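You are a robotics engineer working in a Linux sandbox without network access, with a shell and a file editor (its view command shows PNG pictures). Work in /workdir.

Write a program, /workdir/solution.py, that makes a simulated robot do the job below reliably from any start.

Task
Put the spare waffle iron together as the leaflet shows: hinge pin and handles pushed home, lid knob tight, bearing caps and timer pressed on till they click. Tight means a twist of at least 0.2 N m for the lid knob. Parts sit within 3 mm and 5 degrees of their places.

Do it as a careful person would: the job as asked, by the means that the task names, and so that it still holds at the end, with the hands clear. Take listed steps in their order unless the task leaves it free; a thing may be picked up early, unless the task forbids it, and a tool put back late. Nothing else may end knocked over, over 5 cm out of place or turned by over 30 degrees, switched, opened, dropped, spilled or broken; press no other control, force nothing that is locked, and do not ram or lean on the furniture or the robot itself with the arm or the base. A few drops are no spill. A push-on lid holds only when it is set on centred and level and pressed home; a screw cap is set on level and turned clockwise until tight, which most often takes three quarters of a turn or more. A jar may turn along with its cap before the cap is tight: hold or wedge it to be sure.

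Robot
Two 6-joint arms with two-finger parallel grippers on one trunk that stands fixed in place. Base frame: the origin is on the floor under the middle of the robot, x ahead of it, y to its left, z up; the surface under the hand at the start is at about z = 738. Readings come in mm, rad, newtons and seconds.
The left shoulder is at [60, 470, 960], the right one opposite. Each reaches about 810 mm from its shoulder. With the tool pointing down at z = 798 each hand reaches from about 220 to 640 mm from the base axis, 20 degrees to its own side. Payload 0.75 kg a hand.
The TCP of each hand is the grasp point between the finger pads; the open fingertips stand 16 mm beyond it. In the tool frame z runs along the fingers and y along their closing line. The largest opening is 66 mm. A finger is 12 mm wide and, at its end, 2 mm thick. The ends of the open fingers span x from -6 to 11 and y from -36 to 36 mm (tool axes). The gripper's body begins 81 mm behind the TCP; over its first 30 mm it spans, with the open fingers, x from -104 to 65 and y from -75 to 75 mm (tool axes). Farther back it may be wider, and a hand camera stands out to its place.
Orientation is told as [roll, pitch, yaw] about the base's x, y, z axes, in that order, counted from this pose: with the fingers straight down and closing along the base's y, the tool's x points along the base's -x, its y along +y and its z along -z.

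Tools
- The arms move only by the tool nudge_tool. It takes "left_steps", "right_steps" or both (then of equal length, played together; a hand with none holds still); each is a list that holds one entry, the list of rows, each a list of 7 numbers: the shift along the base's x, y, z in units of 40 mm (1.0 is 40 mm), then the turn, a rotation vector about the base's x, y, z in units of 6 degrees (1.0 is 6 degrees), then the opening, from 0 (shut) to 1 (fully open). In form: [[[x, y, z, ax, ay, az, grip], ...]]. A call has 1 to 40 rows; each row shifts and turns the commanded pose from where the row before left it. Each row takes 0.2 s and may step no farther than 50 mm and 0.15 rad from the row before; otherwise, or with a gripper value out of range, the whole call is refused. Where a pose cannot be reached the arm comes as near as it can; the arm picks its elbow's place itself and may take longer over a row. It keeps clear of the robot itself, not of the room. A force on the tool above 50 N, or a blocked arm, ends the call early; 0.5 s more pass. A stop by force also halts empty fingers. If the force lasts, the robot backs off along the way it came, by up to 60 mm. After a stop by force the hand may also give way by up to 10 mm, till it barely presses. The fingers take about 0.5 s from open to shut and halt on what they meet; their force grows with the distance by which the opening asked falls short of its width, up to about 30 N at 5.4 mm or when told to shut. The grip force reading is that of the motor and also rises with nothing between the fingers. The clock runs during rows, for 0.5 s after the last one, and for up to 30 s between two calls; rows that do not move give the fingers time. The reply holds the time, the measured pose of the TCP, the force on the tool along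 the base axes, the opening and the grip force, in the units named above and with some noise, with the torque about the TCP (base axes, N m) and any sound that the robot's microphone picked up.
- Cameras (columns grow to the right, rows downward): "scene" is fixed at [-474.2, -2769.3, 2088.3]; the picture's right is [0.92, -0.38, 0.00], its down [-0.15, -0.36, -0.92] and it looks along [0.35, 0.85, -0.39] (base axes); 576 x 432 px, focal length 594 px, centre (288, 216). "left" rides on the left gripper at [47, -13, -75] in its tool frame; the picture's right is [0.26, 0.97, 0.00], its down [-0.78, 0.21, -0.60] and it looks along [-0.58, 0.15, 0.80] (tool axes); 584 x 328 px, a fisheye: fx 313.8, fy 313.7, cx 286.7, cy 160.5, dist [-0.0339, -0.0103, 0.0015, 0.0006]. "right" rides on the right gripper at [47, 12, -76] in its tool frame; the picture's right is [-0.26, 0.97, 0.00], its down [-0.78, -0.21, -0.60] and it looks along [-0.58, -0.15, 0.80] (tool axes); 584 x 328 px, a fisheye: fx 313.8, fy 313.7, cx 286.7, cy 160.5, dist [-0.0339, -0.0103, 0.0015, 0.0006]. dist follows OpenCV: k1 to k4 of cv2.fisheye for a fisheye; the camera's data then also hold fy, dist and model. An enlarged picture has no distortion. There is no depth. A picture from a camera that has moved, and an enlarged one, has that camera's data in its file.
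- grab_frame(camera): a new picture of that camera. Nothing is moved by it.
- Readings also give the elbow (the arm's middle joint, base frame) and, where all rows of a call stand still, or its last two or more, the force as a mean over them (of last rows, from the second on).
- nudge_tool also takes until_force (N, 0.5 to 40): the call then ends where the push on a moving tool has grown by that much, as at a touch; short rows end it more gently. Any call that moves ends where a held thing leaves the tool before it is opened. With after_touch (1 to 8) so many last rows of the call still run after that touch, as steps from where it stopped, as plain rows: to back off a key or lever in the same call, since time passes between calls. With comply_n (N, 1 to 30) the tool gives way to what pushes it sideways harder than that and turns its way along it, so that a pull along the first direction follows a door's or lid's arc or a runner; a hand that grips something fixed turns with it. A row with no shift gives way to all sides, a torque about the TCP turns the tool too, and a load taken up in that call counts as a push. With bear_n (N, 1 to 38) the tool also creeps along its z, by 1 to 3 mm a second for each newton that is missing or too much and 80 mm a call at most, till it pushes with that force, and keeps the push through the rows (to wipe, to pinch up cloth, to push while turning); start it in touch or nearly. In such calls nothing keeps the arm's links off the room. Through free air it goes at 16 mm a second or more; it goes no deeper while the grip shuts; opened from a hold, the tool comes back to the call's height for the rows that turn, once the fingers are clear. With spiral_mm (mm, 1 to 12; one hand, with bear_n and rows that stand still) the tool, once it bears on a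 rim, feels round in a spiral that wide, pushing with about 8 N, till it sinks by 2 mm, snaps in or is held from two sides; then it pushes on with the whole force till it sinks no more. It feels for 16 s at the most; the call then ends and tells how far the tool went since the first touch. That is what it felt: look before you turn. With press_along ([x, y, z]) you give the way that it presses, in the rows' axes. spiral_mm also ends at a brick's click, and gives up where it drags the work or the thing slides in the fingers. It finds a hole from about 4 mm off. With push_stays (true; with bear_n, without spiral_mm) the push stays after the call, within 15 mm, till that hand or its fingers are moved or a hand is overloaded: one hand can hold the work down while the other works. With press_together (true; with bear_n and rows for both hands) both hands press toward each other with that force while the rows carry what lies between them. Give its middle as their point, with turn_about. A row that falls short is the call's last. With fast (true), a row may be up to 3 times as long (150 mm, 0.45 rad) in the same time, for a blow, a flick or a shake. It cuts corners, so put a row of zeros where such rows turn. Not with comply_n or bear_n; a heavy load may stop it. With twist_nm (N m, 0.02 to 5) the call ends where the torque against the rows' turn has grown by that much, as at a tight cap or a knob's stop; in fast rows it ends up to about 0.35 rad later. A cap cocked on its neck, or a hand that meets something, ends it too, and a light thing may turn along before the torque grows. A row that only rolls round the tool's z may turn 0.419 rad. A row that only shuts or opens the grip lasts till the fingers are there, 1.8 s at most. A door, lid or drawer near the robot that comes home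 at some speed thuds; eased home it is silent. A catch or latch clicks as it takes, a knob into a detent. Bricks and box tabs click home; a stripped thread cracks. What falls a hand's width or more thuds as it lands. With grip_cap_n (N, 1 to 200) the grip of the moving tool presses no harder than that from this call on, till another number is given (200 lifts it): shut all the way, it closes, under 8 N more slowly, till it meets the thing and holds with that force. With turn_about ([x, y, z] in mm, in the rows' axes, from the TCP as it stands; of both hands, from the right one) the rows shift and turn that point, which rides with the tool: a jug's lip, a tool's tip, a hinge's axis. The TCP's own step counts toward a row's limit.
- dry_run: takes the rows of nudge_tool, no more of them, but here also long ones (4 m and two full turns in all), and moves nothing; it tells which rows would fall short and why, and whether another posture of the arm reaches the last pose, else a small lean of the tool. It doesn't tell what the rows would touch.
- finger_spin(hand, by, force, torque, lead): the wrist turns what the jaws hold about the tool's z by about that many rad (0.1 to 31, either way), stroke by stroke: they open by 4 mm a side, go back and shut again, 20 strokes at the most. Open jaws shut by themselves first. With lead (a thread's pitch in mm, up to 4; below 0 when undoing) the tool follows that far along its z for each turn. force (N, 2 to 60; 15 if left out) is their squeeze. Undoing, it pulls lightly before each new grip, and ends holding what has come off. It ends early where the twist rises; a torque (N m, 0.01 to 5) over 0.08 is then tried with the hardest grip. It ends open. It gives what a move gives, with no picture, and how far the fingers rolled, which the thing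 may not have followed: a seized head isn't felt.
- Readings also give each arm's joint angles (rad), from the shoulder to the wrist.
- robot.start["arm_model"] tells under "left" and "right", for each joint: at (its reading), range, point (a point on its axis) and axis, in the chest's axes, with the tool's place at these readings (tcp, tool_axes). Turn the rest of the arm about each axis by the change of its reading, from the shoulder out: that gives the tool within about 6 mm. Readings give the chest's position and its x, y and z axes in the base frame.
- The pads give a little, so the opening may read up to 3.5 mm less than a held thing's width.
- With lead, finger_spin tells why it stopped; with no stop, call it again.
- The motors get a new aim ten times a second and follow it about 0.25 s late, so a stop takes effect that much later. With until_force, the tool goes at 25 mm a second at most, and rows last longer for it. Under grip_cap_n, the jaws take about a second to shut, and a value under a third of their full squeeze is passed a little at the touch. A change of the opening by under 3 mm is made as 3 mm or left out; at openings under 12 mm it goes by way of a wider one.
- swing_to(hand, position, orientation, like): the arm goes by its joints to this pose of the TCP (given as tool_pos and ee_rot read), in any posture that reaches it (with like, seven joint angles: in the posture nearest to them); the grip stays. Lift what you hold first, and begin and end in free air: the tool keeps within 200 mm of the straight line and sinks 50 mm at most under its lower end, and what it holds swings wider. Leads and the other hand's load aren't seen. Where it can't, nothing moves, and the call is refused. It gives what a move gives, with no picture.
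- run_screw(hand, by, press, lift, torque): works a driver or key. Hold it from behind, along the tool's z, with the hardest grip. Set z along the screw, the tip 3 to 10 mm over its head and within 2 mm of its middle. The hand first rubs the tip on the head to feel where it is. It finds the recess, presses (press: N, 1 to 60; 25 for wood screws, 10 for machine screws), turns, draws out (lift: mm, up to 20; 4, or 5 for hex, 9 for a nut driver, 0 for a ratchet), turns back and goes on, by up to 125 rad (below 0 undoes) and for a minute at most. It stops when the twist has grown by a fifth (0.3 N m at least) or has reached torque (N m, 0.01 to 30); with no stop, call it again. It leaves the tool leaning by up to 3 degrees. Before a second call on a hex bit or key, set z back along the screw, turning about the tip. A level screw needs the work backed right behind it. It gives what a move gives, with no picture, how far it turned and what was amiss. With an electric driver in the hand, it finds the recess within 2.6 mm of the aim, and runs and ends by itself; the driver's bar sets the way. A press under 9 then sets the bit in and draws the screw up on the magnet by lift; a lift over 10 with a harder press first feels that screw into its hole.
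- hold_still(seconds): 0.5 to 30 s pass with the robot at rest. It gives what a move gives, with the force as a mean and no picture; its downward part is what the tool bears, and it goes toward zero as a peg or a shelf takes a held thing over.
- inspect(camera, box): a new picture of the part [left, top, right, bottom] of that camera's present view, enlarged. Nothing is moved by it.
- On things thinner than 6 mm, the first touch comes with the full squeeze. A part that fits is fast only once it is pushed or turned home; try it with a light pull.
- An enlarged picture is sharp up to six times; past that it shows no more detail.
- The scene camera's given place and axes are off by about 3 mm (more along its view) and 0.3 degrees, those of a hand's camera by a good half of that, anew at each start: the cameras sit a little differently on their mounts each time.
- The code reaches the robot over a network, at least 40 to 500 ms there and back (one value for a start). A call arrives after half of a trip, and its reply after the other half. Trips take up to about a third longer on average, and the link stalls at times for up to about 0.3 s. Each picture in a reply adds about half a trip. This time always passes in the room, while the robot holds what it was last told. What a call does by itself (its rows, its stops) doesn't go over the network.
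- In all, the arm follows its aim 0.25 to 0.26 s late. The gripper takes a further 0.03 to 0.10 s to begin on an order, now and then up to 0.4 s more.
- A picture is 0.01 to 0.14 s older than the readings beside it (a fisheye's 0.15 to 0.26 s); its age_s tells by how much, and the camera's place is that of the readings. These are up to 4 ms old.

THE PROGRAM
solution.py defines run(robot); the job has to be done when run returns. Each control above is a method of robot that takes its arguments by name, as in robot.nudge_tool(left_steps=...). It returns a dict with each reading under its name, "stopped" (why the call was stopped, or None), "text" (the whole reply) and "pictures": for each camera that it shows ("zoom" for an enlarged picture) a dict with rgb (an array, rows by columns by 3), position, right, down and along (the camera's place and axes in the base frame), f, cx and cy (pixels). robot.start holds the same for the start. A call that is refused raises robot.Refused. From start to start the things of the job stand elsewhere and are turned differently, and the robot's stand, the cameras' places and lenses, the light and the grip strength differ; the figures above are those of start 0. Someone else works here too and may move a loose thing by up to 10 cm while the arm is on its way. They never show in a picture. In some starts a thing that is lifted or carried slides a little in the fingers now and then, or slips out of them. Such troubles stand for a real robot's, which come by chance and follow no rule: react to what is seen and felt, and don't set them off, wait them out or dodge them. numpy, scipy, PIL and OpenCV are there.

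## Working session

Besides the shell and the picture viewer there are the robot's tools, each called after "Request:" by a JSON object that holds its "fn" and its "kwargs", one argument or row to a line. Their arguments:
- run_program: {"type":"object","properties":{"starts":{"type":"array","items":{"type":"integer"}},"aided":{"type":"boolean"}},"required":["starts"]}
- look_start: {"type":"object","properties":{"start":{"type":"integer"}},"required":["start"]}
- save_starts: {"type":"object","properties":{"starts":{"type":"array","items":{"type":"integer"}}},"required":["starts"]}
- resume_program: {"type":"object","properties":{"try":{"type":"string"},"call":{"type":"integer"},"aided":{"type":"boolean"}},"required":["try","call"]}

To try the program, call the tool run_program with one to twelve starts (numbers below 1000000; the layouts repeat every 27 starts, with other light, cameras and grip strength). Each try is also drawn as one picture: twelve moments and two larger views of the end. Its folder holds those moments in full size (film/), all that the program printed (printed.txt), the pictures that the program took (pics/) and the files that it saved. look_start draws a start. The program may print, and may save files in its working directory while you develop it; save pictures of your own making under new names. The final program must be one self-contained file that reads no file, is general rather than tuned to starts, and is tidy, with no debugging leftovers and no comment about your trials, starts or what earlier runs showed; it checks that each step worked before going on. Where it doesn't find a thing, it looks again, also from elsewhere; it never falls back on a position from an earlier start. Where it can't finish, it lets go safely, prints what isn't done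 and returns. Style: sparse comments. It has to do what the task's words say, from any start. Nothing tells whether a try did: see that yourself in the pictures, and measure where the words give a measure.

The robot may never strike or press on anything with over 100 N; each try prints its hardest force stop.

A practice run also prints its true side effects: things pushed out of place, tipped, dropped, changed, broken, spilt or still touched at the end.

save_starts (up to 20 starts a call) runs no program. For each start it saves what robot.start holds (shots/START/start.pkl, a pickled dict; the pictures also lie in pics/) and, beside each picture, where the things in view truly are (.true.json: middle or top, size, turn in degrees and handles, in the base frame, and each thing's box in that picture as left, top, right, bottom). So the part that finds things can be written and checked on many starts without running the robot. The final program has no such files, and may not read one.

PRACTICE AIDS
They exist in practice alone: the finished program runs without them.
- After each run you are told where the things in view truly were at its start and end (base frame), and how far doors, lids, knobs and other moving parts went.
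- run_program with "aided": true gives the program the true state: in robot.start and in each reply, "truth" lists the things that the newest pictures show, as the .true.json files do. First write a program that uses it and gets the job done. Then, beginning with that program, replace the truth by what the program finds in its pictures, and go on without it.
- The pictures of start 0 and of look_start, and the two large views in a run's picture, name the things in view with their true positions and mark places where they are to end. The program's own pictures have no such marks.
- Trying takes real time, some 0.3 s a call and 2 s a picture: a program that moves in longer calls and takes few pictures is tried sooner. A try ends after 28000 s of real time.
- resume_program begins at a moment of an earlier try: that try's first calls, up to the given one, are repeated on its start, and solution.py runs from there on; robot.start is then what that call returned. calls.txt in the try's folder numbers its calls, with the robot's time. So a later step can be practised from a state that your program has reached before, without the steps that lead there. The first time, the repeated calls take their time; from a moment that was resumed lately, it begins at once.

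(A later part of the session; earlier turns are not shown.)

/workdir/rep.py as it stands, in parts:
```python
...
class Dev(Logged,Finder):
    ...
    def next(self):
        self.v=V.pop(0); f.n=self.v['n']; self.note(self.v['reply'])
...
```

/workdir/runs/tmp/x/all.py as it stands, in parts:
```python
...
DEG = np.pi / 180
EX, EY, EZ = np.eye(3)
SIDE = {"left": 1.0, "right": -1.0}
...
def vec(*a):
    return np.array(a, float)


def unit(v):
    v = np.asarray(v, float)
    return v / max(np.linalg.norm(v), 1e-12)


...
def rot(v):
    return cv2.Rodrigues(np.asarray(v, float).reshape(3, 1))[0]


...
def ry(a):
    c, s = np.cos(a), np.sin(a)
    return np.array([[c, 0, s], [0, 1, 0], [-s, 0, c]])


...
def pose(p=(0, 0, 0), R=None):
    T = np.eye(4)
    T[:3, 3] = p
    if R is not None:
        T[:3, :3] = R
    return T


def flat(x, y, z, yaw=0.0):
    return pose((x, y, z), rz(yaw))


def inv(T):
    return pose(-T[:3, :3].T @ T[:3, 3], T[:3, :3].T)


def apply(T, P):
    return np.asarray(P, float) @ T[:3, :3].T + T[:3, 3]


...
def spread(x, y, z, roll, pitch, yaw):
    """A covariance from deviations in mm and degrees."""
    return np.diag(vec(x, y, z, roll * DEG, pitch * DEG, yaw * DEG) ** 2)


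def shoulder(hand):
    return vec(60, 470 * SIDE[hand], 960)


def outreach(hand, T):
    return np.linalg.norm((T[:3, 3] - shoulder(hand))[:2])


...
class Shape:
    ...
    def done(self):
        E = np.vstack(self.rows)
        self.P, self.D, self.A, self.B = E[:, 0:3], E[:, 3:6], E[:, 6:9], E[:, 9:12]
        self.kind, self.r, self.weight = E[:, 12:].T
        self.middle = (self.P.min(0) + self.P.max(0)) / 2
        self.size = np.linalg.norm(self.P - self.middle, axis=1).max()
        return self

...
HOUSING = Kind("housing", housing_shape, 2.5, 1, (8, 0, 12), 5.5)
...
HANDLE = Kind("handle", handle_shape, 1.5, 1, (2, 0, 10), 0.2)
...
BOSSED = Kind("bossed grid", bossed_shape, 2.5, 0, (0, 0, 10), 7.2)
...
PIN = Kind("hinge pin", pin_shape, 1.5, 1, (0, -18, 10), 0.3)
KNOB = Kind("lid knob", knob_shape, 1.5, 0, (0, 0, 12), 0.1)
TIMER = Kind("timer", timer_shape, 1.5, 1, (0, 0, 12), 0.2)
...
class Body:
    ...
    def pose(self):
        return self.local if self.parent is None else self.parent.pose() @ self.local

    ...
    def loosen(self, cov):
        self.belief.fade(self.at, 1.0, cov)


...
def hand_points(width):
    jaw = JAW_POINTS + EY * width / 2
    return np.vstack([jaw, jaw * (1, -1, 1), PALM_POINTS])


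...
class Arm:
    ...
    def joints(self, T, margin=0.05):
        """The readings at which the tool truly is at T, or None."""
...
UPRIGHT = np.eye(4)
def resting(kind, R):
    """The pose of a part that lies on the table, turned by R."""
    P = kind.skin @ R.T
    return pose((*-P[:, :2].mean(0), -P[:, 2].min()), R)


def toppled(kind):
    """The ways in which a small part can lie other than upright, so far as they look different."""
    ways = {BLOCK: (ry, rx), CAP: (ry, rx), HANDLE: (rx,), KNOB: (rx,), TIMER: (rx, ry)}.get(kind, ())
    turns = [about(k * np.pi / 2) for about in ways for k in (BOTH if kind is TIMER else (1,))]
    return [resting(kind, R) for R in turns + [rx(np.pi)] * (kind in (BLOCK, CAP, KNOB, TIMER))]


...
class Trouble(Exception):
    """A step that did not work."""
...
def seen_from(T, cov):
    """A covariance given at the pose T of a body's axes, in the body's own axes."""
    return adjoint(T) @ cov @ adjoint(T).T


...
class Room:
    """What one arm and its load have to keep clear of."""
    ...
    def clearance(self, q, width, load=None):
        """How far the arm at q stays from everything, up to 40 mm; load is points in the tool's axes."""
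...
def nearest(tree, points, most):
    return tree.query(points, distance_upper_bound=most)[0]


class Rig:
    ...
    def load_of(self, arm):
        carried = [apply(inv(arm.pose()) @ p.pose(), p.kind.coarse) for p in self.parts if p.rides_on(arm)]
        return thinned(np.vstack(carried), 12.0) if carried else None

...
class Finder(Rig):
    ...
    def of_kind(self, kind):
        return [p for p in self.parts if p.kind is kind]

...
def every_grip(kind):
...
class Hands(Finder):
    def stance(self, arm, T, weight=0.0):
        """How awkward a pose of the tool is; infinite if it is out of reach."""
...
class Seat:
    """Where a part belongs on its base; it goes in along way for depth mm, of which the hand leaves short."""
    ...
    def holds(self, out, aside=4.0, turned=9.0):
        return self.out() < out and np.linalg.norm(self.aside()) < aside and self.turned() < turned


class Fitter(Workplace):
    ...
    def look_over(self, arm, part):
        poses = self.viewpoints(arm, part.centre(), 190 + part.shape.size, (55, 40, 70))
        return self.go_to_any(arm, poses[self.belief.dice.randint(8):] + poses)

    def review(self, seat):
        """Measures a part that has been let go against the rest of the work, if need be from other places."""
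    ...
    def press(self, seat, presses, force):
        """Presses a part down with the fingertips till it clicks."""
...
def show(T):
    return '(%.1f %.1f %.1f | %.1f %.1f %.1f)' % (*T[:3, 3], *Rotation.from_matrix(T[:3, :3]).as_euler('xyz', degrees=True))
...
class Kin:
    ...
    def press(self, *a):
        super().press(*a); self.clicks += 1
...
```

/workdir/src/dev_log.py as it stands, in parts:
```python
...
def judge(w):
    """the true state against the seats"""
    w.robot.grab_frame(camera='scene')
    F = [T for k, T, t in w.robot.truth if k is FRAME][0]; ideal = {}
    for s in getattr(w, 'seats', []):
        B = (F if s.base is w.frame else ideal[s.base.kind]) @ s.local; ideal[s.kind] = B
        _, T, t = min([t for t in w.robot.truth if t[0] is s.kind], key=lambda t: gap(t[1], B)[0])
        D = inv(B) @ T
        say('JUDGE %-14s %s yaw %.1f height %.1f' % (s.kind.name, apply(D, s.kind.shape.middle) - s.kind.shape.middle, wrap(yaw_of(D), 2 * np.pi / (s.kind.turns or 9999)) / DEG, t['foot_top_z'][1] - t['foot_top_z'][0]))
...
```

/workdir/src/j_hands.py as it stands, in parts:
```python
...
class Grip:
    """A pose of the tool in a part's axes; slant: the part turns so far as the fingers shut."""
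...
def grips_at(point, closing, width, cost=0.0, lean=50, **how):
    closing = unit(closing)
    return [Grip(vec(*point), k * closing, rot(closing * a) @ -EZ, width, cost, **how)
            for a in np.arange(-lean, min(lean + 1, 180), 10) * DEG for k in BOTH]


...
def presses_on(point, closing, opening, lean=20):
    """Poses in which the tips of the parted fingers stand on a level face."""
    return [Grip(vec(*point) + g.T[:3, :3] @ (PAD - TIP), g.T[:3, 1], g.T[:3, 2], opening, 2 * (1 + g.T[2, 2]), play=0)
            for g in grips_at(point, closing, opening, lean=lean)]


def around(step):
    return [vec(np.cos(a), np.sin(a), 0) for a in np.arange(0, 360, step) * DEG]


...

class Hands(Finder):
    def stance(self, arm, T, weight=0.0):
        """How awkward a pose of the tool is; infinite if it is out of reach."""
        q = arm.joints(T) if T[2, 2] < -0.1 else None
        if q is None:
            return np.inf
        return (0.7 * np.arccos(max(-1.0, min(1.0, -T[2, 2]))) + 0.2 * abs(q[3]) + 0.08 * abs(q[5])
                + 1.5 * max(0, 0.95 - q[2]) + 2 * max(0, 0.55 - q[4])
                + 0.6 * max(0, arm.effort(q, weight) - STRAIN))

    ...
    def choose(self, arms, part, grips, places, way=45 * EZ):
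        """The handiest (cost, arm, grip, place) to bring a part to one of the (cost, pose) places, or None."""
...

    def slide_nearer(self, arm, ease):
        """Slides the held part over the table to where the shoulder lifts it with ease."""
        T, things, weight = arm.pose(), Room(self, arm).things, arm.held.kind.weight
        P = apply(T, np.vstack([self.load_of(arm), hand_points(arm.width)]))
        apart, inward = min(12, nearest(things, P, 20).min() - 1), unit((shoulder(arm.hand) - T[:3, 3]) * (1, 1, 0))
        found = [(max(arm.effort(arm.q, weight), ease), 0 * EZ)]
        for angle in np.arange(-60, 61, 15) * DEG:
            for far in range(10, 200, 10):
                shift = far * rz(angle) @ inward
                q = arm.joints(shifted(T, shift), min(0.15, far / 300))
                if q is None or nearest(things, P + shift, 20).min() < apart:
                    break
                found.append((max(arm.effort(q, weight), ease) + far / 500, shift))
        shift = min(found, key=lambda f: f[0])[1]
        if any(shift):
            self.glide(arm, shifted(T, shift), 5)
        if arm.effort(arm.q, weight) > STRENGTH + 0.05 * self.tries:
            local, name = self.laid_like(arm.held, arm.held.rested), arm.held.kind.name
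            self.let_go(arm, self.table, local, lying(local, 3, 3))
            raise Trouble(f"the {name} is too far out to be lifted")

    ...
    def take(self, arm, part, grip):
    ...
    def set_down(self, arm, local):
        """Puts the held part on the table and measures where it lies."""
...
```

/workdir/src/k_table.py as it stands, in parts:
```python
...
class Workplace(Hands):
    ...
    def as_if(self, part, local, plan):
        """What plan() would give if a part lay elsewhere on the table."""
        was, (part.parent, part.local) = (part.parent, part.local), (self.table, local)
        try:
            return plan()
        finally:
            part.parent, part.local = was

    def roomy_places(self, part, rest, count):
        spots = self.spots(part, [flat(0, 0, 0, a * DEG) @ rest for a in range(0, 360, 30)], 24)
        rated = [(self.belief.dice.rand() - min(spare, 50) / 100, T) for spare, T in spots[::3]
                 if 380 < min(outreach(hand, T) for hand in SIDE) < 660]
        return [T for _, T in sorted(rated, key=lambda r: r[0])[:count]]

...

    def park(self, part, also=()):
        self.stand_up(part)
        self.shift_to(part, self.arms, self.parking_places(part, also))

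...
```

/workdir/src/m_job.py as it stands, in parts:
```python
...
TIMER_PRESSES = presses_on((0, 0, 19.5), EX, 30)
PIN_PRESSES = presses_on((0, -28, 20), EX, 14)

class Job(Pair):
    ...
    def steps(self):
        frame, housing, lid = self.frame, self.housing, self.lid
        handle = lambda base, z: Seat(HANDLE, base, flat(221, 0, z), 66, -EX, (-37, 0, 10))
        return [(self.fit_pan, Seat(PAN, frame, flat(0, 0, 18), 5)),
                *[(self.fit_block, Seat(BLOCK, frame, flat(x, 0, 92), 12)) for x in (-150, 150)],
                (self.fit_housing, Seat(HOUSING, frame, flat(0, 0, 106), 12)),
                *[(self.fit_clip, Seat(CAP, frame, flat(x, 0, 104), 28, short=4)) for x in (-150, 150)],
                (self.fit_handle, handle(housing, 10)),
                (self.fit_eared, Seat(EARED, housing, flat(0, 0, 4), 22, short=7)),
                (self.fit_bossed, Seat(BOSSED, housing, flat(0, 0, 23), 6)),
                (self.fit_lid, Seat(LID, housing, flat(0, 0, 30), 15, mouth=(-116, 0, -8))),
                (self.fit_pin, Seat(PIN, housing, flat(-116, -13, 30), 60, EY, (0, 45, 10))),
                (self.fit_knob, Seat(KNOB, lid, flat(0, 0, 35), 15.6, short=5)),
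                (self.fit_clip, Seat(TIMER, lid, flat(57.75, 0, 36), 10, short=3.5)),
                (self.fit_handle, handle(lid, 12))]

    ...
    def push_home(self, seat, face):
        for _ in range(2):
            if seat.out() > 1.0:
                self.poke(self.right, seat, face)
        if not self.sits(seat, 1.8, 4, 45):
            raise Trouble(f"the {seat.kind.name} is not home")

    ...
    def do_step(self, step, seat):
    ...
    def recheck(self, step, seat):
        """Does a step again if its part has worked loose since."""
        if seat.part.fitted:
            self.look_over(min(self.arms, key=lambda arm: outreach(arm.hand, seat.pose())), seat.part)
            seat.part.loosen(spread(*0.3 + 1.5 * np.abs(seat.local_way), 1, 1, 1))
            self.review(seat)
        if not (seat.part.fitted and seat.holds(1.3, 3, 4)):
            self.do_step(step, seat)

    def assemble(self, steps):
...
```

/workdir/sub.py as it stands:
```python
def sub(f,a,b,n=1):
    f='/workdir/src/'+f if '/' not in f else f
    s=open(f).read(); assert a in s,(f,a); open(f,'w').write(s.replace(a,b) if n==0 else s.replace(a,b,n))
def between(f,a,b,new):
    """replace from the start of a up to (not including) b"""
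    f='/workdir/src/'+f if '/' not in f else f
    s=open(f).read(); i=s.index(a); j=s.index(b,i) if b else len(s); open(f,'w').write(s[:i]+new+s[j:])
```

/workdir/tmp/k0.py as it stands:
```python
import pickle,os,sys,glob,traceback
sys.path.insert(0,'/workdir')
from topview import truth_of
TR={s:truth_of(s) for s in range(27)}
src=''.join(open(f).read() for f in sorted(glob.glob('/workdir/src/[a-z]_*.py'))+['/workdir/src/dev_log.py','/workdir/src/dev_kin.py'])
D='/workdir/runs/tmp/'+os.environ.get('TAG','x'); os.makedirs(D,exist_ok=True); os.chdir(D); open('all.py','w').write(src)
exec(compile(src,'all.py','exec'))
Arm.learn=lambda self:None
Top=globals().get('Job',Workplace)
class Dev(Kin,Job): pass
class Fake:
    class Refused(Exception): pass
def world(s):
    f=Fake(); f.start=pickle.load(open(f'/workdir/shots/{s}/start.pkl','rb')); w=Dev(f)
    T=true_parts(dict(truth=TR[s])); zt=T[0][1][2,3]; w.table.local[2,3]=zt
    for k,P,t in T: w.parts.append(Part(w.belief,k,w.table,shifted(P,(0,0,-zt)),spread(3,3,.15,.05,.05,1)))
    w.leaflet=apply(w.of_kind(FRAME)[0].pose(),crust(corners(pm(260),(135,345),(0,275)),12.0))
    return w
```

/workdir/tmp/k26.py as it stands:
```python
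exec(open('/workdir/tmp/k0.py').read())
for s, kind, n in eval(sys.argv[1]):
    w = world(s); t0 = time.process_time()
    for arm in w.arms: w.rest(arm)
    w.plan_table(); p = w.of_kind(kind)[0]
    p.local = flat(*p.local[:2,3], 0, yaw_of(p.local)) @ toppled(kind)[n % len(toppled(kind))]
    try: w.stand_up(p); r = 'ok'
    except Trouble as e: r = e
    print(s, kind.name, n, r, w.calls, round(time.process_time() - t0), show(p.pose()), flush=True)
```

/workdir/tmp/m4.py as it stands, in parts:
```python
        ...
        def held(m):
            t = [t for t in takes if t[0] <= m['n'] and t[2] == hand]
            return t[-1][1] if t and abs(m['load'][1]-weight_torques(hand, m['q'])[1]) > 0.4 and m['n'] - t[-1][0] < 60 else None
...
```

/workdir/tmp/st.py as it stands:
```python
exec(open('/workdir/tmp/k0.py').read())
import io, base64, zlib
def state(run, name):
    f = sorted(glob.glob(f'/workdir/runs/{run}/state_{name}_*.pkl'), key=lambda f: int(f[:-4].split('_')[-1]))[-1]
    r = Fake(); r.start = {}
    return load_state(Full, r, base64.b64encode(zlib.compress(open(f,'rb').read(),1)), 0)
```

```bash
cd /workdir && cat src/dev_kin.py; cat src/h_world.py
```

```text
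class Kin:
    """kinematic stand-in: arms go exactly where planned, pictures always agree"""
    def send(self, plans, **how):
        for arm in plans:
            arm.q = arm.last.copy()
            arm.width = 66 * arm.grip if arm.grip > 0 or getattr(arm, 'meets', None) is None else arm.meets
        self.calls += 1
        return True
    calls = pics = 0
    def get_in_step(self, arm): pass
    def picture(self, arm, *a):
        self.pics += 1
        return type('V', (), dict(arm=arm))
    def measure(self, view, part, least=0): return True
    def measure_work(self, *a, **k): return True
    def measure_all(self, *a, **k): pass
    def troubled(self, t):
        import traceback; say('TROUBLE', t); traceback.print_exc(file=OUT); print('   trouble', self.doing, t)
    def press(self, *a):
        super().press(*a); self.clicks += 1
    def move_large(self, part, *a):
        print(' mv', part.kind.name[:3], end=''); super().move_large(part, *a)
    def stroke(self, *a): return True
    def draw_nearer(self, part):
        was = part.pose(); super().draw_nearer(part); print('   drag', part.kind.name, gap(was, part.pose())[0].round())
    def poke(self, *a): super().poke(*a)
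    def fit_handle(self, seat):
        super().fit_handle(seat); self.poke(self.right, seat, vec(37, 0, 12))
    def do_step(self, step, seat):
        self.doing = seat.kind.name; say(' step', seat.kind.name); super().do_step(step, seat)
    doing = 'table'
    def calibrate_mount(self, arm): pass
    def study_by_both(self, *a): pass
    def bring_by_both(self, seat, lead):
        plan = self.plan_both(seat, seat.part.pose())
        if plan:
            for arm, g in zip(self.arms, plan[1:]): arm.meets = g.width
            print('   both', seat.kind.name[:5], seat.part.pose()[:2, 3].round(), round(yaw_of(seat.part.pose()) / DEG), '%.1f' % plan[0], *[(int(apply(g.T, PAD)[0]), round(np.arccos(-g.T[2, 2] * .99999) / DEG), round(Room(self, a, False, [seat.part]).clearance(a.joints(seat.part.pose() @ g.T), g.opening)), round(float(a.effort(a.joints(B @ g.T), seat.kind.weight / 2)), 1)) for a, g, B in zip(self.arms, plan[1:], (seat.pose(), seat.part.pose()))], end='')
        super().bring_by_both(seat, lead)
    def grasp(self, arm, part, grip):
        arm.meets = grip.width
        super().grasp(arm, part, grip)
    def take(self, arm, part, grip):
        T = part.pose() @ grip.T
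        say('  take', part.kind.name, arm.hand, 'r %.0f tilt %.0f slant %.0f' % (np.linalg.norm((T[:3, 3] - shoulder(arm.hand))[:2]), np.arccos(-T[2, 2] * .99999) / DEG, grip.slant / DEG))
        super().take(arm, part, grip)
    def let_go(self, arm, base, local, cov):
        T = arm.pose()
        say('     put', 'r %.0f tilt %.0f effort %.1f' % (np.linalg.norm((T[:3, 3] - shoulder(arm.hand))[:2]), np.arccos(-T[2, 2] * .99999) / DEG, arm.effort(arm.q, arm.held.kind.weight)))
        super().let_go(arm, base, local, cov)
for _name in ('learn',): pass


# ---------------------------------------------------------------- moving and looking

class Trouble(Exception):
    """A step that did not work."""


class Missing(Trouble):
    """A part that is nowhere to be seen."""


class Part(Body):
    def __init__(self, belief, kind, parent, local, cov):
        super().__init__(belief, parent, local, cov, kind.shape)
        self.kind, self.fitted, self.trust, self.sense, self.rested = kind, False, 1, 0.0, local

    def centre(self):
        return apply(self.pose(), self.shape.middle)

    def rides_on(self, body):
        return self.parent is body or (isinstance(self.parent, Part) and self.parent.rides_on(body))


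def alike(kind, T):
    """All poses in which a part looks as at T."""
    turns = kind.turns or 24
    return [T @ flat(0, 0, 0, 2 * np.pi * k / turns) for k in range(turns)]


def seen_from(T, cov):
    """A covariance given at the pose T of a body's axes, in the body's own axes."""
    return adjoint(T) @ cov @ adjoint(T).T


def lying(local, shift, turn):
    return seen_from(pose(R=local[:3, :3].T), spread(shift, shift, 0.15, 0.05, 0.05, turn))


class Room:
    """What one arm and its load have to keep clear of."""

    def __init__(self, world, arm, partner=True, without=()):
        self.arm, self.floor, self.partner = arm, world.table.local[2, 3], partner
        other = world.other(arm)
        things = [apply(p.pose(), p.kind.skin) for p in world.parts if not p.rides_on(arm) and p not in without]
        self.things = cKDTree(np.vstack([world.leaflet] + things), balanced_tree=False)
        self.other_hand = cKDTree(apply(other.pose(), hand_points(other.width)))
        self.other_limbs = cKDTree(other.limbs())

    def from_partner(self, q, P=None):
        P, limbs = apply(self.arm.pose(q), hand_points(66))[::3] if P is None else P, self.arm.limbs(q)
        return min(nearest(self.other_hand, P, 65).min() - 25, nearest(self.other_limbs, P, 110).min() - 70,
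                   nearest(self.other_hand, limbs, 110).min() - 70, nearest(self.other_limbs, limbs, 150).min() - 110)

    def clearance(self, q, width, load=None):
        """How far the arm at q stays from everything, up to 40 mm; load is points in the tool's axes."""
        P = hand_points(width)
        slack = np.clip(-0.12 * (P[:, 2] + 15), 0, 9)
        if load is not None:
            P, slack = np.vstack([P, load]), np.r_[slack, np.zeros(len(load))]
        P = apply(self.arm.pose(q), P)
        apart = np.min([nearest(self.things, P, 50), P[:, 2] - self.floor, from_platform(P)], axis=0) - slack
        return min(self.from_partner(q, P[::3]) if self.partner else 40, apart.min(),
                   nearest(self.things, self.arm.limbs(q), 90).min() - 50, 40)


def nearest(tree, points, most):
    return tree.query(points, distance_upper_bound=most)[0]


class Rig:
    """The robot with what it knows of the table."""

    def __init__(self, robot):
        self.robot, self.belief = robot, Belief()
        self.left, self.right = self.arms = [Arm(hand, robot.start, self.belief) for hand in SIDE]
        self.table = Body(self.belief, None, flat(0, 0, 740), spread(0, 0, 7, 0, 0, 0))
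        self.parts, self.lost, self.leaflet = [], [], np.zeros((1, 3))
        self.clicks = self.pops = self.tries = 0

    def other(self, arm):
        return self.right if arm is self.left else self.left

    def note(self, reply):
        for arm in self.arms:
            arm.note(reply)
        self.reply = reply
        heard = str(reply.get("heard"))
        self.clicks += heard.count("snap") + heard.count("click")
        self.pops += heard.count("pop")
        return reply

    def send(self, plans, **how):
        """Plays rows for one or both arms; False if they were cut short."""
        count = max(len(rows) for rows in plans.values())
        for arm in plans:
            self.get_in_step(arm)
        for first in range(0, count, 40):
            steps = {arm.hand + "_steps": [(rows + arm.still(count - len(rows)))[first:first + 40]]
                     for arm, rows in plans.items()}
            reply = self.note(self.robot.nudge_tool(**steps, **how))
            if reply["stopped"] or any("out of reach" in key for key in reply):
                for arm in self.arms:
                    arm.lose_track()
                for arm in self.arms:
                    if arm.held and "left the tool" in str(reply["stopped"]) and f"{arm.hand} hand" in reply["stopped"]:
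                        arm.slipped = True
                        raise Trouble(f"the {arm.held.kind.name} slipped out")
                return False
        return True

    def get_in_step(self, arm):
        """Rows count from the robot's own aim; a swing on the spot makes that known again."""
        T, arm.astray = arm.astray, None
        if T is not None:
            try:
                self.note(self.robot.swing_to(
                    hand=arm.hand, position=T[:3, 3].tolist(), like=np.insert(arm.q, 2, 0).tolist(),
                    orientation=Rotation.from_matrix(T[:3, :3] @ DOWN).as_euler("xyz").tolist()))
            except self.robot.Refused:
                arm.astray = arm.command

    def set_grip(self, arm, width):
        arm.grip = float(np.clip(width / 66, 0, 1))
        self.send({arm: arm.still(4)})

    def line(self, arm, A, B, step):
        far, turned = gap(A, B)
        n = int(max(far / step, turned * 300 / step)) + 1
        path = [arm.joints(blend(A, B, (k + 1) / n), 0.0) for k in range(n)]
        return None if any(q is None for q in path) else path

    def glide(self, arm, T, step=12.0, **how):
        """A straight move of the tool."""
        path = None if T is None else self.line(arm, arm.pose(), T, step)
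        if path is None:
            raise Trouble(f"the {arm.hand} hand does not reach")
        free = self.send({arm: arm.rows(path) + arm.still(2)}, **how)
        if free and arm.touching is None:
            arm.learn()
        return free

    def play(self, arm, poses, push=(0, 0, 0)):
        """Goes through some poses, a row for each, with a steady push."""
        path = [arm.joints(T, 0.0) for T in poses]
        if any(q is None for q in path):
            raise Trouble(f"the {arm.hand} hand does not reach")
        arm.pushing = vec(*push)
        self.send({arm: arm.rows(path, [arm.pushing] * len(path)) + arm.still(1)})

    def settle(self, arm, goal, within=0.8, tries=4):
        """Repeats small moves till the tool is at the pose that goal() gives."""
        for _ in range(tries):
            far, turned = gap(arm.pose(), goal())
            if far < within and turned < within * DEG:
                break
            self.glide(arm, goal(), 6.0)

    def load_of(self, arm):
        carried = [apply(inv(arm.pose()) @ p.pose(), p.kind.coarse) for p in self.parts if p.rides_on(arm)]
        return thinned(np.vstack(carried), 12.0) if carried else None

    def raised(self, arm, T, height):
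        """A pose above T, drawn in towards the shoulder as far as it has to be."""
        inward = unit((shoulder(arm.hand) - T[:3, 3]) * (1, 1, 0))
        return next((B for B in (shifted(T, height * EZ + inward * d) for d in range(0, 200, 20))
                     if arm.joints(B) is not None), None)

    def climb(self, arm, q, aside, height, step):
        """Legs that lead from q a step aside and then straight up; None if they are out of reach."""
        legs, A = [], arm.pose(q)
        for shift, up in ((aside, min(height, 25) * (any(aside) and not aside[2])), (0 * aside, height)):
            if any(shift) or up:
                B = self.raised(arm, shifted(A, shift), up)
                legs.append(None if B is None else self.line(arm, A, B, step))
                if legs[-1] is None:
                    return None
                A = B
        return legs

    def route(self, arm, q, room):
        """Legs of a way to q: up, across by the joints and down, with a step aside where that is needed."""
        load, step = self.load_of(arm), 34.0 if arm.held is None else 24.0
        width, dice, heights = max(arm.width, 66 * arm.grip), self.belief.dice, (0, 50, 110, 180, 260)
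        ends = [(arm.pose(e)[:3, 3], min(room.clearance(e, width, load), 26) - 2) for e in (arm.q, q)]
        ways = [(-back * arm.pose()[:3, 2], a, 0 * EZ, b) for back in (0, 35)
                for a, b in sorted(((a, b) for a in heights for b in heights), key=sum)]
        ways += [(vec(*dice.randn(2), 0) * (50 + k / 2), dice.choice(heights), vec(*dice.randn(2), 0) * 70 * (k % 3 == 2),
                  dice.choice(heights)) for k in range(240)]
        best = (-99, None)
        for aside, up, beside, down in ways:
            rise, fall = self.climb(arm, arm.q, aside, up, 0.7 * step), self.climb(arm, q, beside, down, 0.7 * step)
            if rise is None or fall is None:
                continue
            a, fall = rise[-1][-1] if rise else arm.q, sum(fall, [q])[::-1]
            n = int(max(np.abs(fall[0] - a) * (650, 650, 500, 300, 300, 270)) / step) + 1
            legs = rise + [list(np.linspace(a, fall[0], n + 1)[1:]), fall[1:]]
            path = sum(legs, [])
            worst = min([0] + [4 * (STRENGTH - arm.effort(p, arm.borne))
                               for before, p in zip([arm.q] + path, path) if arm.borne and p[1] < before[1]])
            for p in path[2::4] + path[::4] + path[1::2]:
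                if worst < best[0]:
                    break
                need = min([26] + [c + 0.18 * np.linalg.norm(arm.pose(p)[:3, 3] - at) for at, c in ends])
                worst = min(worst, (room.clearance(p, width, load) - need) / (2 + 0.45 * max(need, 0)))
            if worst > best[0]:
                best = worst, legs
            if best[0] > -0.25 * any(aside) - 0.01:
                break
        return best[1] if best[0] > -1 - 0.3 * self.tries else None

    def travel(self, arm, T):
        q = arm.joints(T)
        legs = None if q is None else self.route(arm, q, Room(self, arm))
        if legs is None:
            raise Trouble(f"no free way for the {arm.hand} hand")
        arm.watched = None
        rows = sum((arm.rows(leg) + arm.still(2) for leg in legs if leg), [])
        if not self.send({arm: rows}):
            raise Trouble(f"the {arm.hand} hand was stopped on its way")
        arm.learn()

    def rest(self, arm):
        T = pose((280, 480 * SIDE[arm.hand], 1030), DOWN)
        if arm.touching is None and gap(arm.pose(), T)[0] > 40:
            self.travel(arm, T)

    def viewpoints(self, arm, target, distance, steepness, pixel=(290, 115)):
        """Reachable tool poses that show the target from the given steepness, the handiest first."""
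        ray = arm.eye.local[:3, :3] @ arm.lens.T[:3, :3].T @ arm.lens.rays(pixel)
        side = unit(np.cross(ray, EX))
        M = np.array([ray, side, np.cross(ray, side)])
        outward, found = np.arctan2(*(target - shoulder(arm.hand))[1::-1]), []
        for elevation in steepness:
            for bearing in outward + np.arange(-90, 91, 15) * DEG:
                for roll in (0, -0.5, 0.5):
                    R = rz(bearing) @ ry(elevation * DEG) @ rx(roll) @ M
                    T = pose(target - R @ (ray * distance + arm.eye.local[:3, 3]), R)
                    q = arm.joints(T, 0.12)
                    if q is not None and from_platform(np.linspace(target, target - R @ ray * distance, 20)).min() > 30:
                        found.append((abs(q[3]) + 0.5 * abs(q[5]) + 0.015 * abs(elevation - steepness[0]), T))
        return [T for _, T in sorted(found, key=lambda f: f[0])]

    def go_to_any(self, arm, poses):
        room = Room(self, arm)
        for T in poses:
            if room.clearance(arm.joints(T), 66, self.load_of(arm)) > 25:
                try:
                    self.travel(arm, T)
                    return True
                except Trouble:
                    pass
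        return False

    def picture(self, arm, at=None, size=None):
        """A view of the hand's camera; if a point is given, enlarged to so many mm around it."""
        limit, half = vec(*arm.lens.rgb.shape[1::-1]), np.inf
        if at is not None:
            P = apply(inv(arm.eye.pose()), at)
            half = max(size / 2 * arm.lens.f[0] / np.linalg.norm(P), 45)
        if half > 0.7 * limit[1]:
            pic = self.robot.grab_frame(camera=arm.hand)["pictures"][arm.hand]
        else:
            half = min(half, limit[1] / 2)
            middle = np.clip(arm.lens.pixels(P), half, limit - half)
            box = np.r_[middle - half, middle + half].astype(int).tolist()
            pic = self.robot.inspect(camera=arm.hand, box=box)["pictures"]["zoom"]
        view = View(pic)
        view.arm = arm
        arm.mask(view)
        return view

    def pictures(self, arms, at, size):
        """Views of a point by those hands that have it before their cameras."""
        for arm in arms:
            P = apply(inv(arm.eye.pose()), at)
            off = np.abs(arm.lens.pixels(P) - arm.lens.c) - 0.3 * size * arm.lens.f[0] / np.linalg.norm(P)
            if np.all(off < arm.lens.c) and np.linalg.norm(P) < 700:
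                yield self.picture(arm, at, size)

    def in_the_way(self, view, part):
        back, other = inv(view.arm.eye.pose()), self.other(view.arm)
        sight = unit(apply(back, part.centre()))
        near = [(p.shape, back @ p.pose()) for p in self.parts if p is not part and np.linalg.norm(
            np.cross(sight, apply(back, p.centre()))) < p.shape.size + part.shape.size]
        return near + [(hand_shape(other.width), back @ other.pose())]

    def expect(self, view, part):
        C, _, S = self.belief.relative(view.arm.eye, part)
        return Fit(view, part.shape, C, S, self.in_the_way(view, part))

    def measure(self, view, part, least=0.41):
        """Fits a part to a view and takes that in; None if the view does not show enough of it."""
        fit = self.expect(view, part)
        if fit.trace().weight.sum() < 14:
            return None
        fit = fit.best(self.belief.dice)
        good = bool(fit.shown > 12 and fit.match - 0.006 * fit.strain > least and fit.strain < 35)
        if good:
            self.belief.take(view.arm.eye, part, fit)
        self.record(view, part, fit, good)
        return good

    def record(self, view, part, fit, good):
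        pass

    def search(self, view, parts, loosen, leeways=(3, 8)):
        """Measures parts; if none of them fits, again with the leeway that loosen gives."""
        results = [self.measure(view, p) for p in parts]
        if any(results) or all(r is None for r in results):
            return any(results)
        kept = self.belief.P.copy()
        for much in leeways:
            loosen(much)
            if any([self.measure(view, p, 0.46 + 0.004 * much) for p in parts]):
                return True
        self.belief.P = kept
        return False

    def unsettle(self, much=1.0):
        """A touch may have shifted the work, and its parts within their play."""
        play = {FRAME: spread(1, 1, 0.02, 0.01, 0.01, 0.4) * much ** 2, HOUSING: spread(0.5, 0.1, 0.1, 0.2, 0.03, 0.03),
                LID: seen_from(pose((-116, 0, 10)), spread(0.3, 0.3, 0.1, 0.1, 0.05, 0.5))}
        for part in self.parts:
            if part.fitted:
                part.loosen(play.get(part.kind, spread(0.2, 0.2, 0.1, 0.2, 0.2, 0.3)))

    def measure_work(self, view, but=None, leeways=(3, 8)):
        """Measures what is built so far, beginning with the parts that show most."""
        shown = {p: self.expect(view, p).trace(2000).weight.sum() for p in self.parts if p.fitted and p is not but}
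        built = sorted((p for p in shown if shown[p] >= 14), key=lambda p: -shown[p])
        seen = self.search(view, built[:2], self.unsettle, leeways)
        return any([self.measure(view, p) for p in built[2:]]) or seen

    def lose(self, part):
        self.parts.remove(part)
        self.lost.append(part)
        part.fitted = False
        return Trouble(f"the {part.kind.name} is not where it was")

    def calibrate_mount(self, arm):
        for width in (40, 66):
            self.set_grip(arm, width)
            view = self.picture(arm, arm.pose()[:3, 3], 95)
            view.free = view.rgb.max(2) > 0
            C, _, S = self.belief.relative(arm.eye, arm.fingers)
            fit = Fit(view, finger_edges(arm.width), C, S).best(self.belief.dice)
            if fit.match > 0.45:
                self.belief.take(arm.eye, arm.fingers, fit)
            self.record(view, arm.fingers, fit, fit.match > 0.45)
```

```bash
cd /workdir && cp -r src tmp/src_bak8 && cat > tmp/k28.py <<'E'
exec(open('/workdir/tmp/st.py').read())
def kin_state(run, name):
    w = state(run, name); w.__class__ = Dev; w.robot = Fake(); return w
w = kin_state('046_start8', 's12')
p = w.of_kind(TIMER)[0]
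p.local = flat(318,-594,0,1.3) @ toppled(TIMER)[4]
print(show(p.local), w.low, w.high, apply(inv(w.axes), p.local[:3,3]))
grips = every_grip(TIMER)
for arm in w.arms:
    room = Room(w, arm, False)
    for g in grips:
        T = p.pose() @ g.T
        c = w.stance(arm, T)
        if c < np.inf: print(arm.hand, round(np.arccos(-T[2,2]*.99999)/DEG), g.width, round(c,2), round(room.clearance(arm.joints(T), g.opening),1), arm.joints(T @ pose(-55*EZ)) is not None)
E
python tmp/k28.py; sed -n '/^def resting/,/^def toppled/p' src/*.py; grep -n "def hand_points" -A22 src/*.py | cut -d- -f3- | head -50
```

```text
(317.9 -593.9 20.5 | 180.0 0.0 74.5) [-590.04 -337.28] [565.58 208.54] [ 493.92 -244.42   20.5 ]
right 0 36 0.17 0.5 True
right 0 36 0.15 0.5 True
right 10 36 0.35 -0.3 True
right 10 36 0.27 -0.2 True
right 20 36 0.53 -1.0 True
right 20 36 0.41 -0.7 True
right 30 36 0.69 -1.3 True
right 30 36 0.54 -0.9 True
right 40 36 0.84 -1.4 True
right 40 36 0.67 -0.8 True
right 50 36 0.98 -1.2 True
right 50 36 0.79 -24.7 True
right 60 36 1.11 -16.4 True
right 60 36 0.92 -50.6 True
right 70 36 1.24 -32.6 True
right 70 36 1.04 -75.0 True
right 80 36 1.37 -47.7 True
right 80 36 1.17 -97.2 True
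right 80 36 1.19 -97.2 True
right 70 36 1.07 -75.0 True
right 60 36 0.95 -50.6 True
right 60 36 1.18 -16.4 True
right 50 36 0.83 -24.7 True
right 50 36 1.04 -1.2 True
right 40 36 0.71 -0.8 True
right 40 36 0.9 -1.4 True
right 30 36 0.58 -0.9 True
right 30 36 0.74 -1.3 True
right 20 36 0.45 -0.7 True
right 20 36 0.56 -1.0 True
right 10 36 0.32 -0.2 True
right 10 36 0.38 -0.3 True
right 0 48 0.03 0.5 True
right 10 48 0.14 -0.2 True
right 20 48 0.26 -0.7 True
right 30 48 0.38 -0.9 True
right 40 48 0.51 -0.8 True
right 50 48 0.63 -24.7 True
right 60 48 0.75 -50.6 True
right 70 48 0.88 -75.0 False
right 30 48 1.45 -1.3 True
right 10 48 0.68 -0.3 True
def resting(kind, R):
    """The pose of a part that lies on the table, turned by R."""
    P = kind.skin @ R.T
    return pose((*-P[:, :2].mean(0), -P[:, 2].min()), R)


def toppled(kind):
src/f_arm.py:40:def hand_points(width):
    jaw = JAW_POINTS + EY * width / 2
    return np.vstack([jaw, jaw * (1, -1, 1), PALM_POINTS])


def hand_shape(width):
    s = Shape(1)
    for body in PALM_SOLIDS:
        s.solid(body)
    for body in JAW_SOLIDS:
        for k in BOTH:
            s.solid(Convex(body.n * (1, k, 1), body.d + body.n[:, 1] * width / 2))
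    return s


def finger_edges(width):
    s = Shape(1.5)
    for k in BOTH:
        back, front, outer, heel, brow = [(x, k * (y + width / 2), z) for x, y, z in (
            (-1.62, -0.13, 16), (8.45, -0.13, 16), (8.45, 1.14, 16), (-23.5, 5.94, -45), (15.65, 18.96, -22))]
        s.line(front, back, (0, -k, 0), EZ, weight=3)
        s.line(back, heel, (0, -k, 0), (-1, 0, 0.15))
        s.line(outer, brow, (0, k, 0.4), (1, 0, 0.25))
```

```bash
cd /workdir && cat > tmp/p.py <<'E'
from sub import *
sub('j_hands.py','''    closing = unit(closing)
    return [Grip(vec(*point), k * closing, rot(closing * a) @ -EZ, width, cost, **how)
''','''    closing = unit(closing)
    return [Grip(vec(*point), k * closing, rot(closing * a) @ (-EX if closing[2] else -EZ), width, cost, **how)
''')
sub('j_hands.py','''class Hands(Finder):
''','''def turning_grips(kind):
    """Grips that also get at a part on its side or on its head."""
    more = {HANDLE: grips_at((10, 0, 10), EZ, 20, lean=180),
            TIMER: grips_at((0, 0, 8), EY, 36, 0.2, 180) + grips_at((0, 0, 8), EX, 48, 0.4, 180, play=7),
            KNOB: [g for u in around(30)[:6] for g in grips_at((0, 0, 9.5), u, 30, 0.2, 180)]}
    return every_grip(kind) + more.get(kind, [])


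class Hands(Finder):
''')
sub('j_hands.py','''    def slide_nearer(self, arm, ease):
        """Slides the held part over the table to where the shoulder lifts it with ease."""
        T, things, weight = arm.pose(), Room(self, arm).things, arm.held.kind.weight
        P = apply(T, np.vstack([self.load_of(arm), hand_points(arm.width)]))
        apart, inward = min(12, nearest(things, P, 20).min() - 1), unit((shoulder(arm.hand) - T[:3, 3]) * (1, 1, 0))
''','''    def overhang(self, P):
        """How far points lie beyond where the table is known to be."""
        P = apply(inv(self.axes), P)[:, :2]
        return np.maximum(self.low - P, P - self.high).max()

    def slide_nearer(self, arm, ease):
        """Slides the held part over the table to where the shoulder lifts it with ease."""
        T, things, weight = arm.pose(), Room(self, arm).things, arm.held.kind.weight
        load = apply(T, self.load_of(arm))
        P, over = np.vstack([load, apply(T, hand_points(arm.width))]), max(20, self.overhang(load))
        apart, inward = min(12, nearest(things, P, 20).min() - 1), unit((shoulder(arm.hand) - T[:3, 3]) * (1, 1, 0))
''')
sub('j_hands.py','''nearest(things, P + shift, 20).min() < apart:''','''nearest(things, P + shift, 20).min() < apart or self.overhang(load + shift) > over:''')
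between('k_table.py','''    def roomy_places''','''    def park(''','''    def roomy_places(self, part, rests, count):
        spots = self.spots(part, [flat(0, 0, 0, a * DEG) @ rest for a in range(0, 360, 30) for rest in rests], 24)
        rated = [(self.belief.dice.rand() - min(spare, 50) / 100, T) for spare, T in spots[::3]
                 if 380 < min(outreach(hand, T) for hand in SIDE) < 660]
        return [T for _, T in sorted(rated, key=lambda r: r[0])[:count]]

    def quarter_turn(self, part, rests):
        """Takes a part leaning one way and sets it down leaning the other, or shifts it to where that can be done."""
        grips, on_table = turning_grips(part.kind), lambda places: [(0, self.table.pose() @ T) for T in places]
        places = on_table(self.roomy_places(part, rests, 90))
        leaning = [g for g in grips if -0.8 < (part.pose() @ g.T)[2, 2] < -0.6]
        turning = lambda: self.choose(self.arms, part, leaning, places)
        plan = turning()
        if plan is None:
            lies = pose(part.local[2, 3] * EZ, part.local[:3, :3])
            good = (T for T in self.roomy_places(part, [lies], 60) if self.as_if(part, T, turning))
            plan = next(filter(None, (self.choose(self.arms, part, grips, on_table([T])) for T in good)), None)
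        if plan is None:
            raise Trouble(f"no way to stand the {part.kind.name} up")
        self.take(plan[1], part, plan[2])
        self.set_down(plan[1], inv(self.table.pose()) @ plan[3])

    def stand_up(self, part):
        """A part on its head goes by way of a side, a handle on its side by way of its end."""
        for _ in range(6):
            up = part.pose()[2, :3]
            if up[2] > 0.7:
                return
            if part.kind is HANDLE and abs(up[1]) > 0.7:
                self.quarter_turn(part, [resting(HANDLE, ry(-np.pi / 2))])
            else:
                self.quarter_turn(part, toppled(part.kind)[:-1] if up[2] < -0.7 else [UPRIGHT])
        raise Trouble(f"the {part.kind.name} does not stay upright")

''')
sub('m_job.py','PIN_PRESSES = presses_on((0, -28, 20), EX, 14)','''PIN_PRESSES = presses_on((0, -28, 20), EX, 6)
PIN_ROLL = seen_from(pose(10 * EZ), spread(0.3, 0.3, 0.3, 0.5, 12, 0.5))''')
sub('m_job.py','Seat(HOUSING, frame, flat(0, 0, 106), 12)','Seat(HOUSING, frame, flat(1, 0, 106), 12)')
sub('m_job.py','''        for _ in range(2):
            if abs(seat.part.pose()[2, 0]) > 2.5 * DEG:
                self.press(seat, PIN_PRESSES, 2.0)
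                self.review(seat)
''','''
    def level_pin(self, seat):
        """The pin rolls in its bore as the lid shifts; two fingertips lay its square head level."""
        for k in range(4):
            if k:
                self.press(seat, PIN_PRESSES, 2.0)
            self.look_over(self.right, seat.part)
            seat.part.loosen(PIN_ROLL)
            self.review(seat)
            if abs(seat.part.pose()[2, 0]) < 2.5 * DEG:
                return
''')
sub('m_job.py','''        if not (seat.part.fitted and seat.holds(1.3, 3, 4)):
            self.do_step(step, seat)
''','''        if not (seat.part.fitted and seat.holds(1.3, 3, 45 if seat.kind is PIN else 4)):
            self.do_step(step, seat)
        if seat.kind is PIN:
            self.level_pin(seat)
''')
sub('dev_log.py',"@ s.local; ideal[s.kind] = B","@ (flat(0, 0, 106) if s.kind is HOUSING else flat(0, 0, s.local[2, 3]) if s.kind in (BOSSED, KNOB) else s.local); ideal[s.kind] = B")
E
PYTHONPATH=. python tmp/p.py && grep -n "axes\|self.low\|self.high" src/l_pair.py | head; (python tmp/k26.py "[(s,k,n) for s in (0,) for k in (HANDLE,TIMER,KNOB) for n in range(len(toppled(k)))]" & TAG=y python tmp/k26.py "[(s,k,n) for s in (3,) for k in (HANDLE,BLOCK,CAP,KNOB) for n in range(len(toppled(k)))]"; wait)
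```

```text
196:            self.lower_by_both(seat)
3 handle 0 ok 35 4 (513.9 -454.8 748.0 | 0.0 0.0 -60.0)
0 handle 0 ok 36 5 (385.3 -706.3 738.0 | 0.0 0.0 6.0)
3 bearing block 0 ok 35 4 (333.9 -164.8 748.0 | 0.0 0.0 180.0)
3 bearing block 1 ok 37 5 (343.9 -194.8 748.0 | 0.0 0.0 -60.0)
0 timer 0 ok 35 15 (392.1 -675.4 738.0 | 0.0 0.0 96.0)
3 bearing block 2 ok 52 7 (493.9 -434.8 748.0 | 0.0 0.0 -120.0)
3 bearing cap 0 ok 18 4 (473.9 -434.8 748.0 | 0.0 0.0 150.0)
3 bearing cap 1 ok 19 3 (483.9 -454.8 748.0 | 0.0 0.0 -120.0)
0 timer 1 ok 36 19 (384.3 -696.4 738.0 | 0.0 0.0 -144.0)
3 bearing cap 2 ok 52 11 (363.9 -174.8 748.0 | 0.0 0.0 -120.0)
0 timer 2 ok 19 4 (374.3 -697.4 738.0 | 0.0 0.0 -84.0)
0 timer 3 the right hand does not reach 18 3 (394.2 -695.3 738.0 | 0.0 0.0 126.0)
3 lid knob 0 ok 35 6 (503.9 -434.8 748.0 | 0.0 0.0 -120.0)
3 lid knob 1 ok 53 9 (353.9 -184.8 748.0 | 0.0 0.0 -60.0)
0 timer 4 ok 86 101 (571.7 -375.0 738.0 | 0.0 0.0 -84.0)
0 lid knob 0 ok 35 6 (460.4 397.6 738.0 | 0.0 0.0 -114.0)
0 lid knob 1 ok 67 12 (452.5 376.6 738.0 | 0.0 0.0 -114.0)
```

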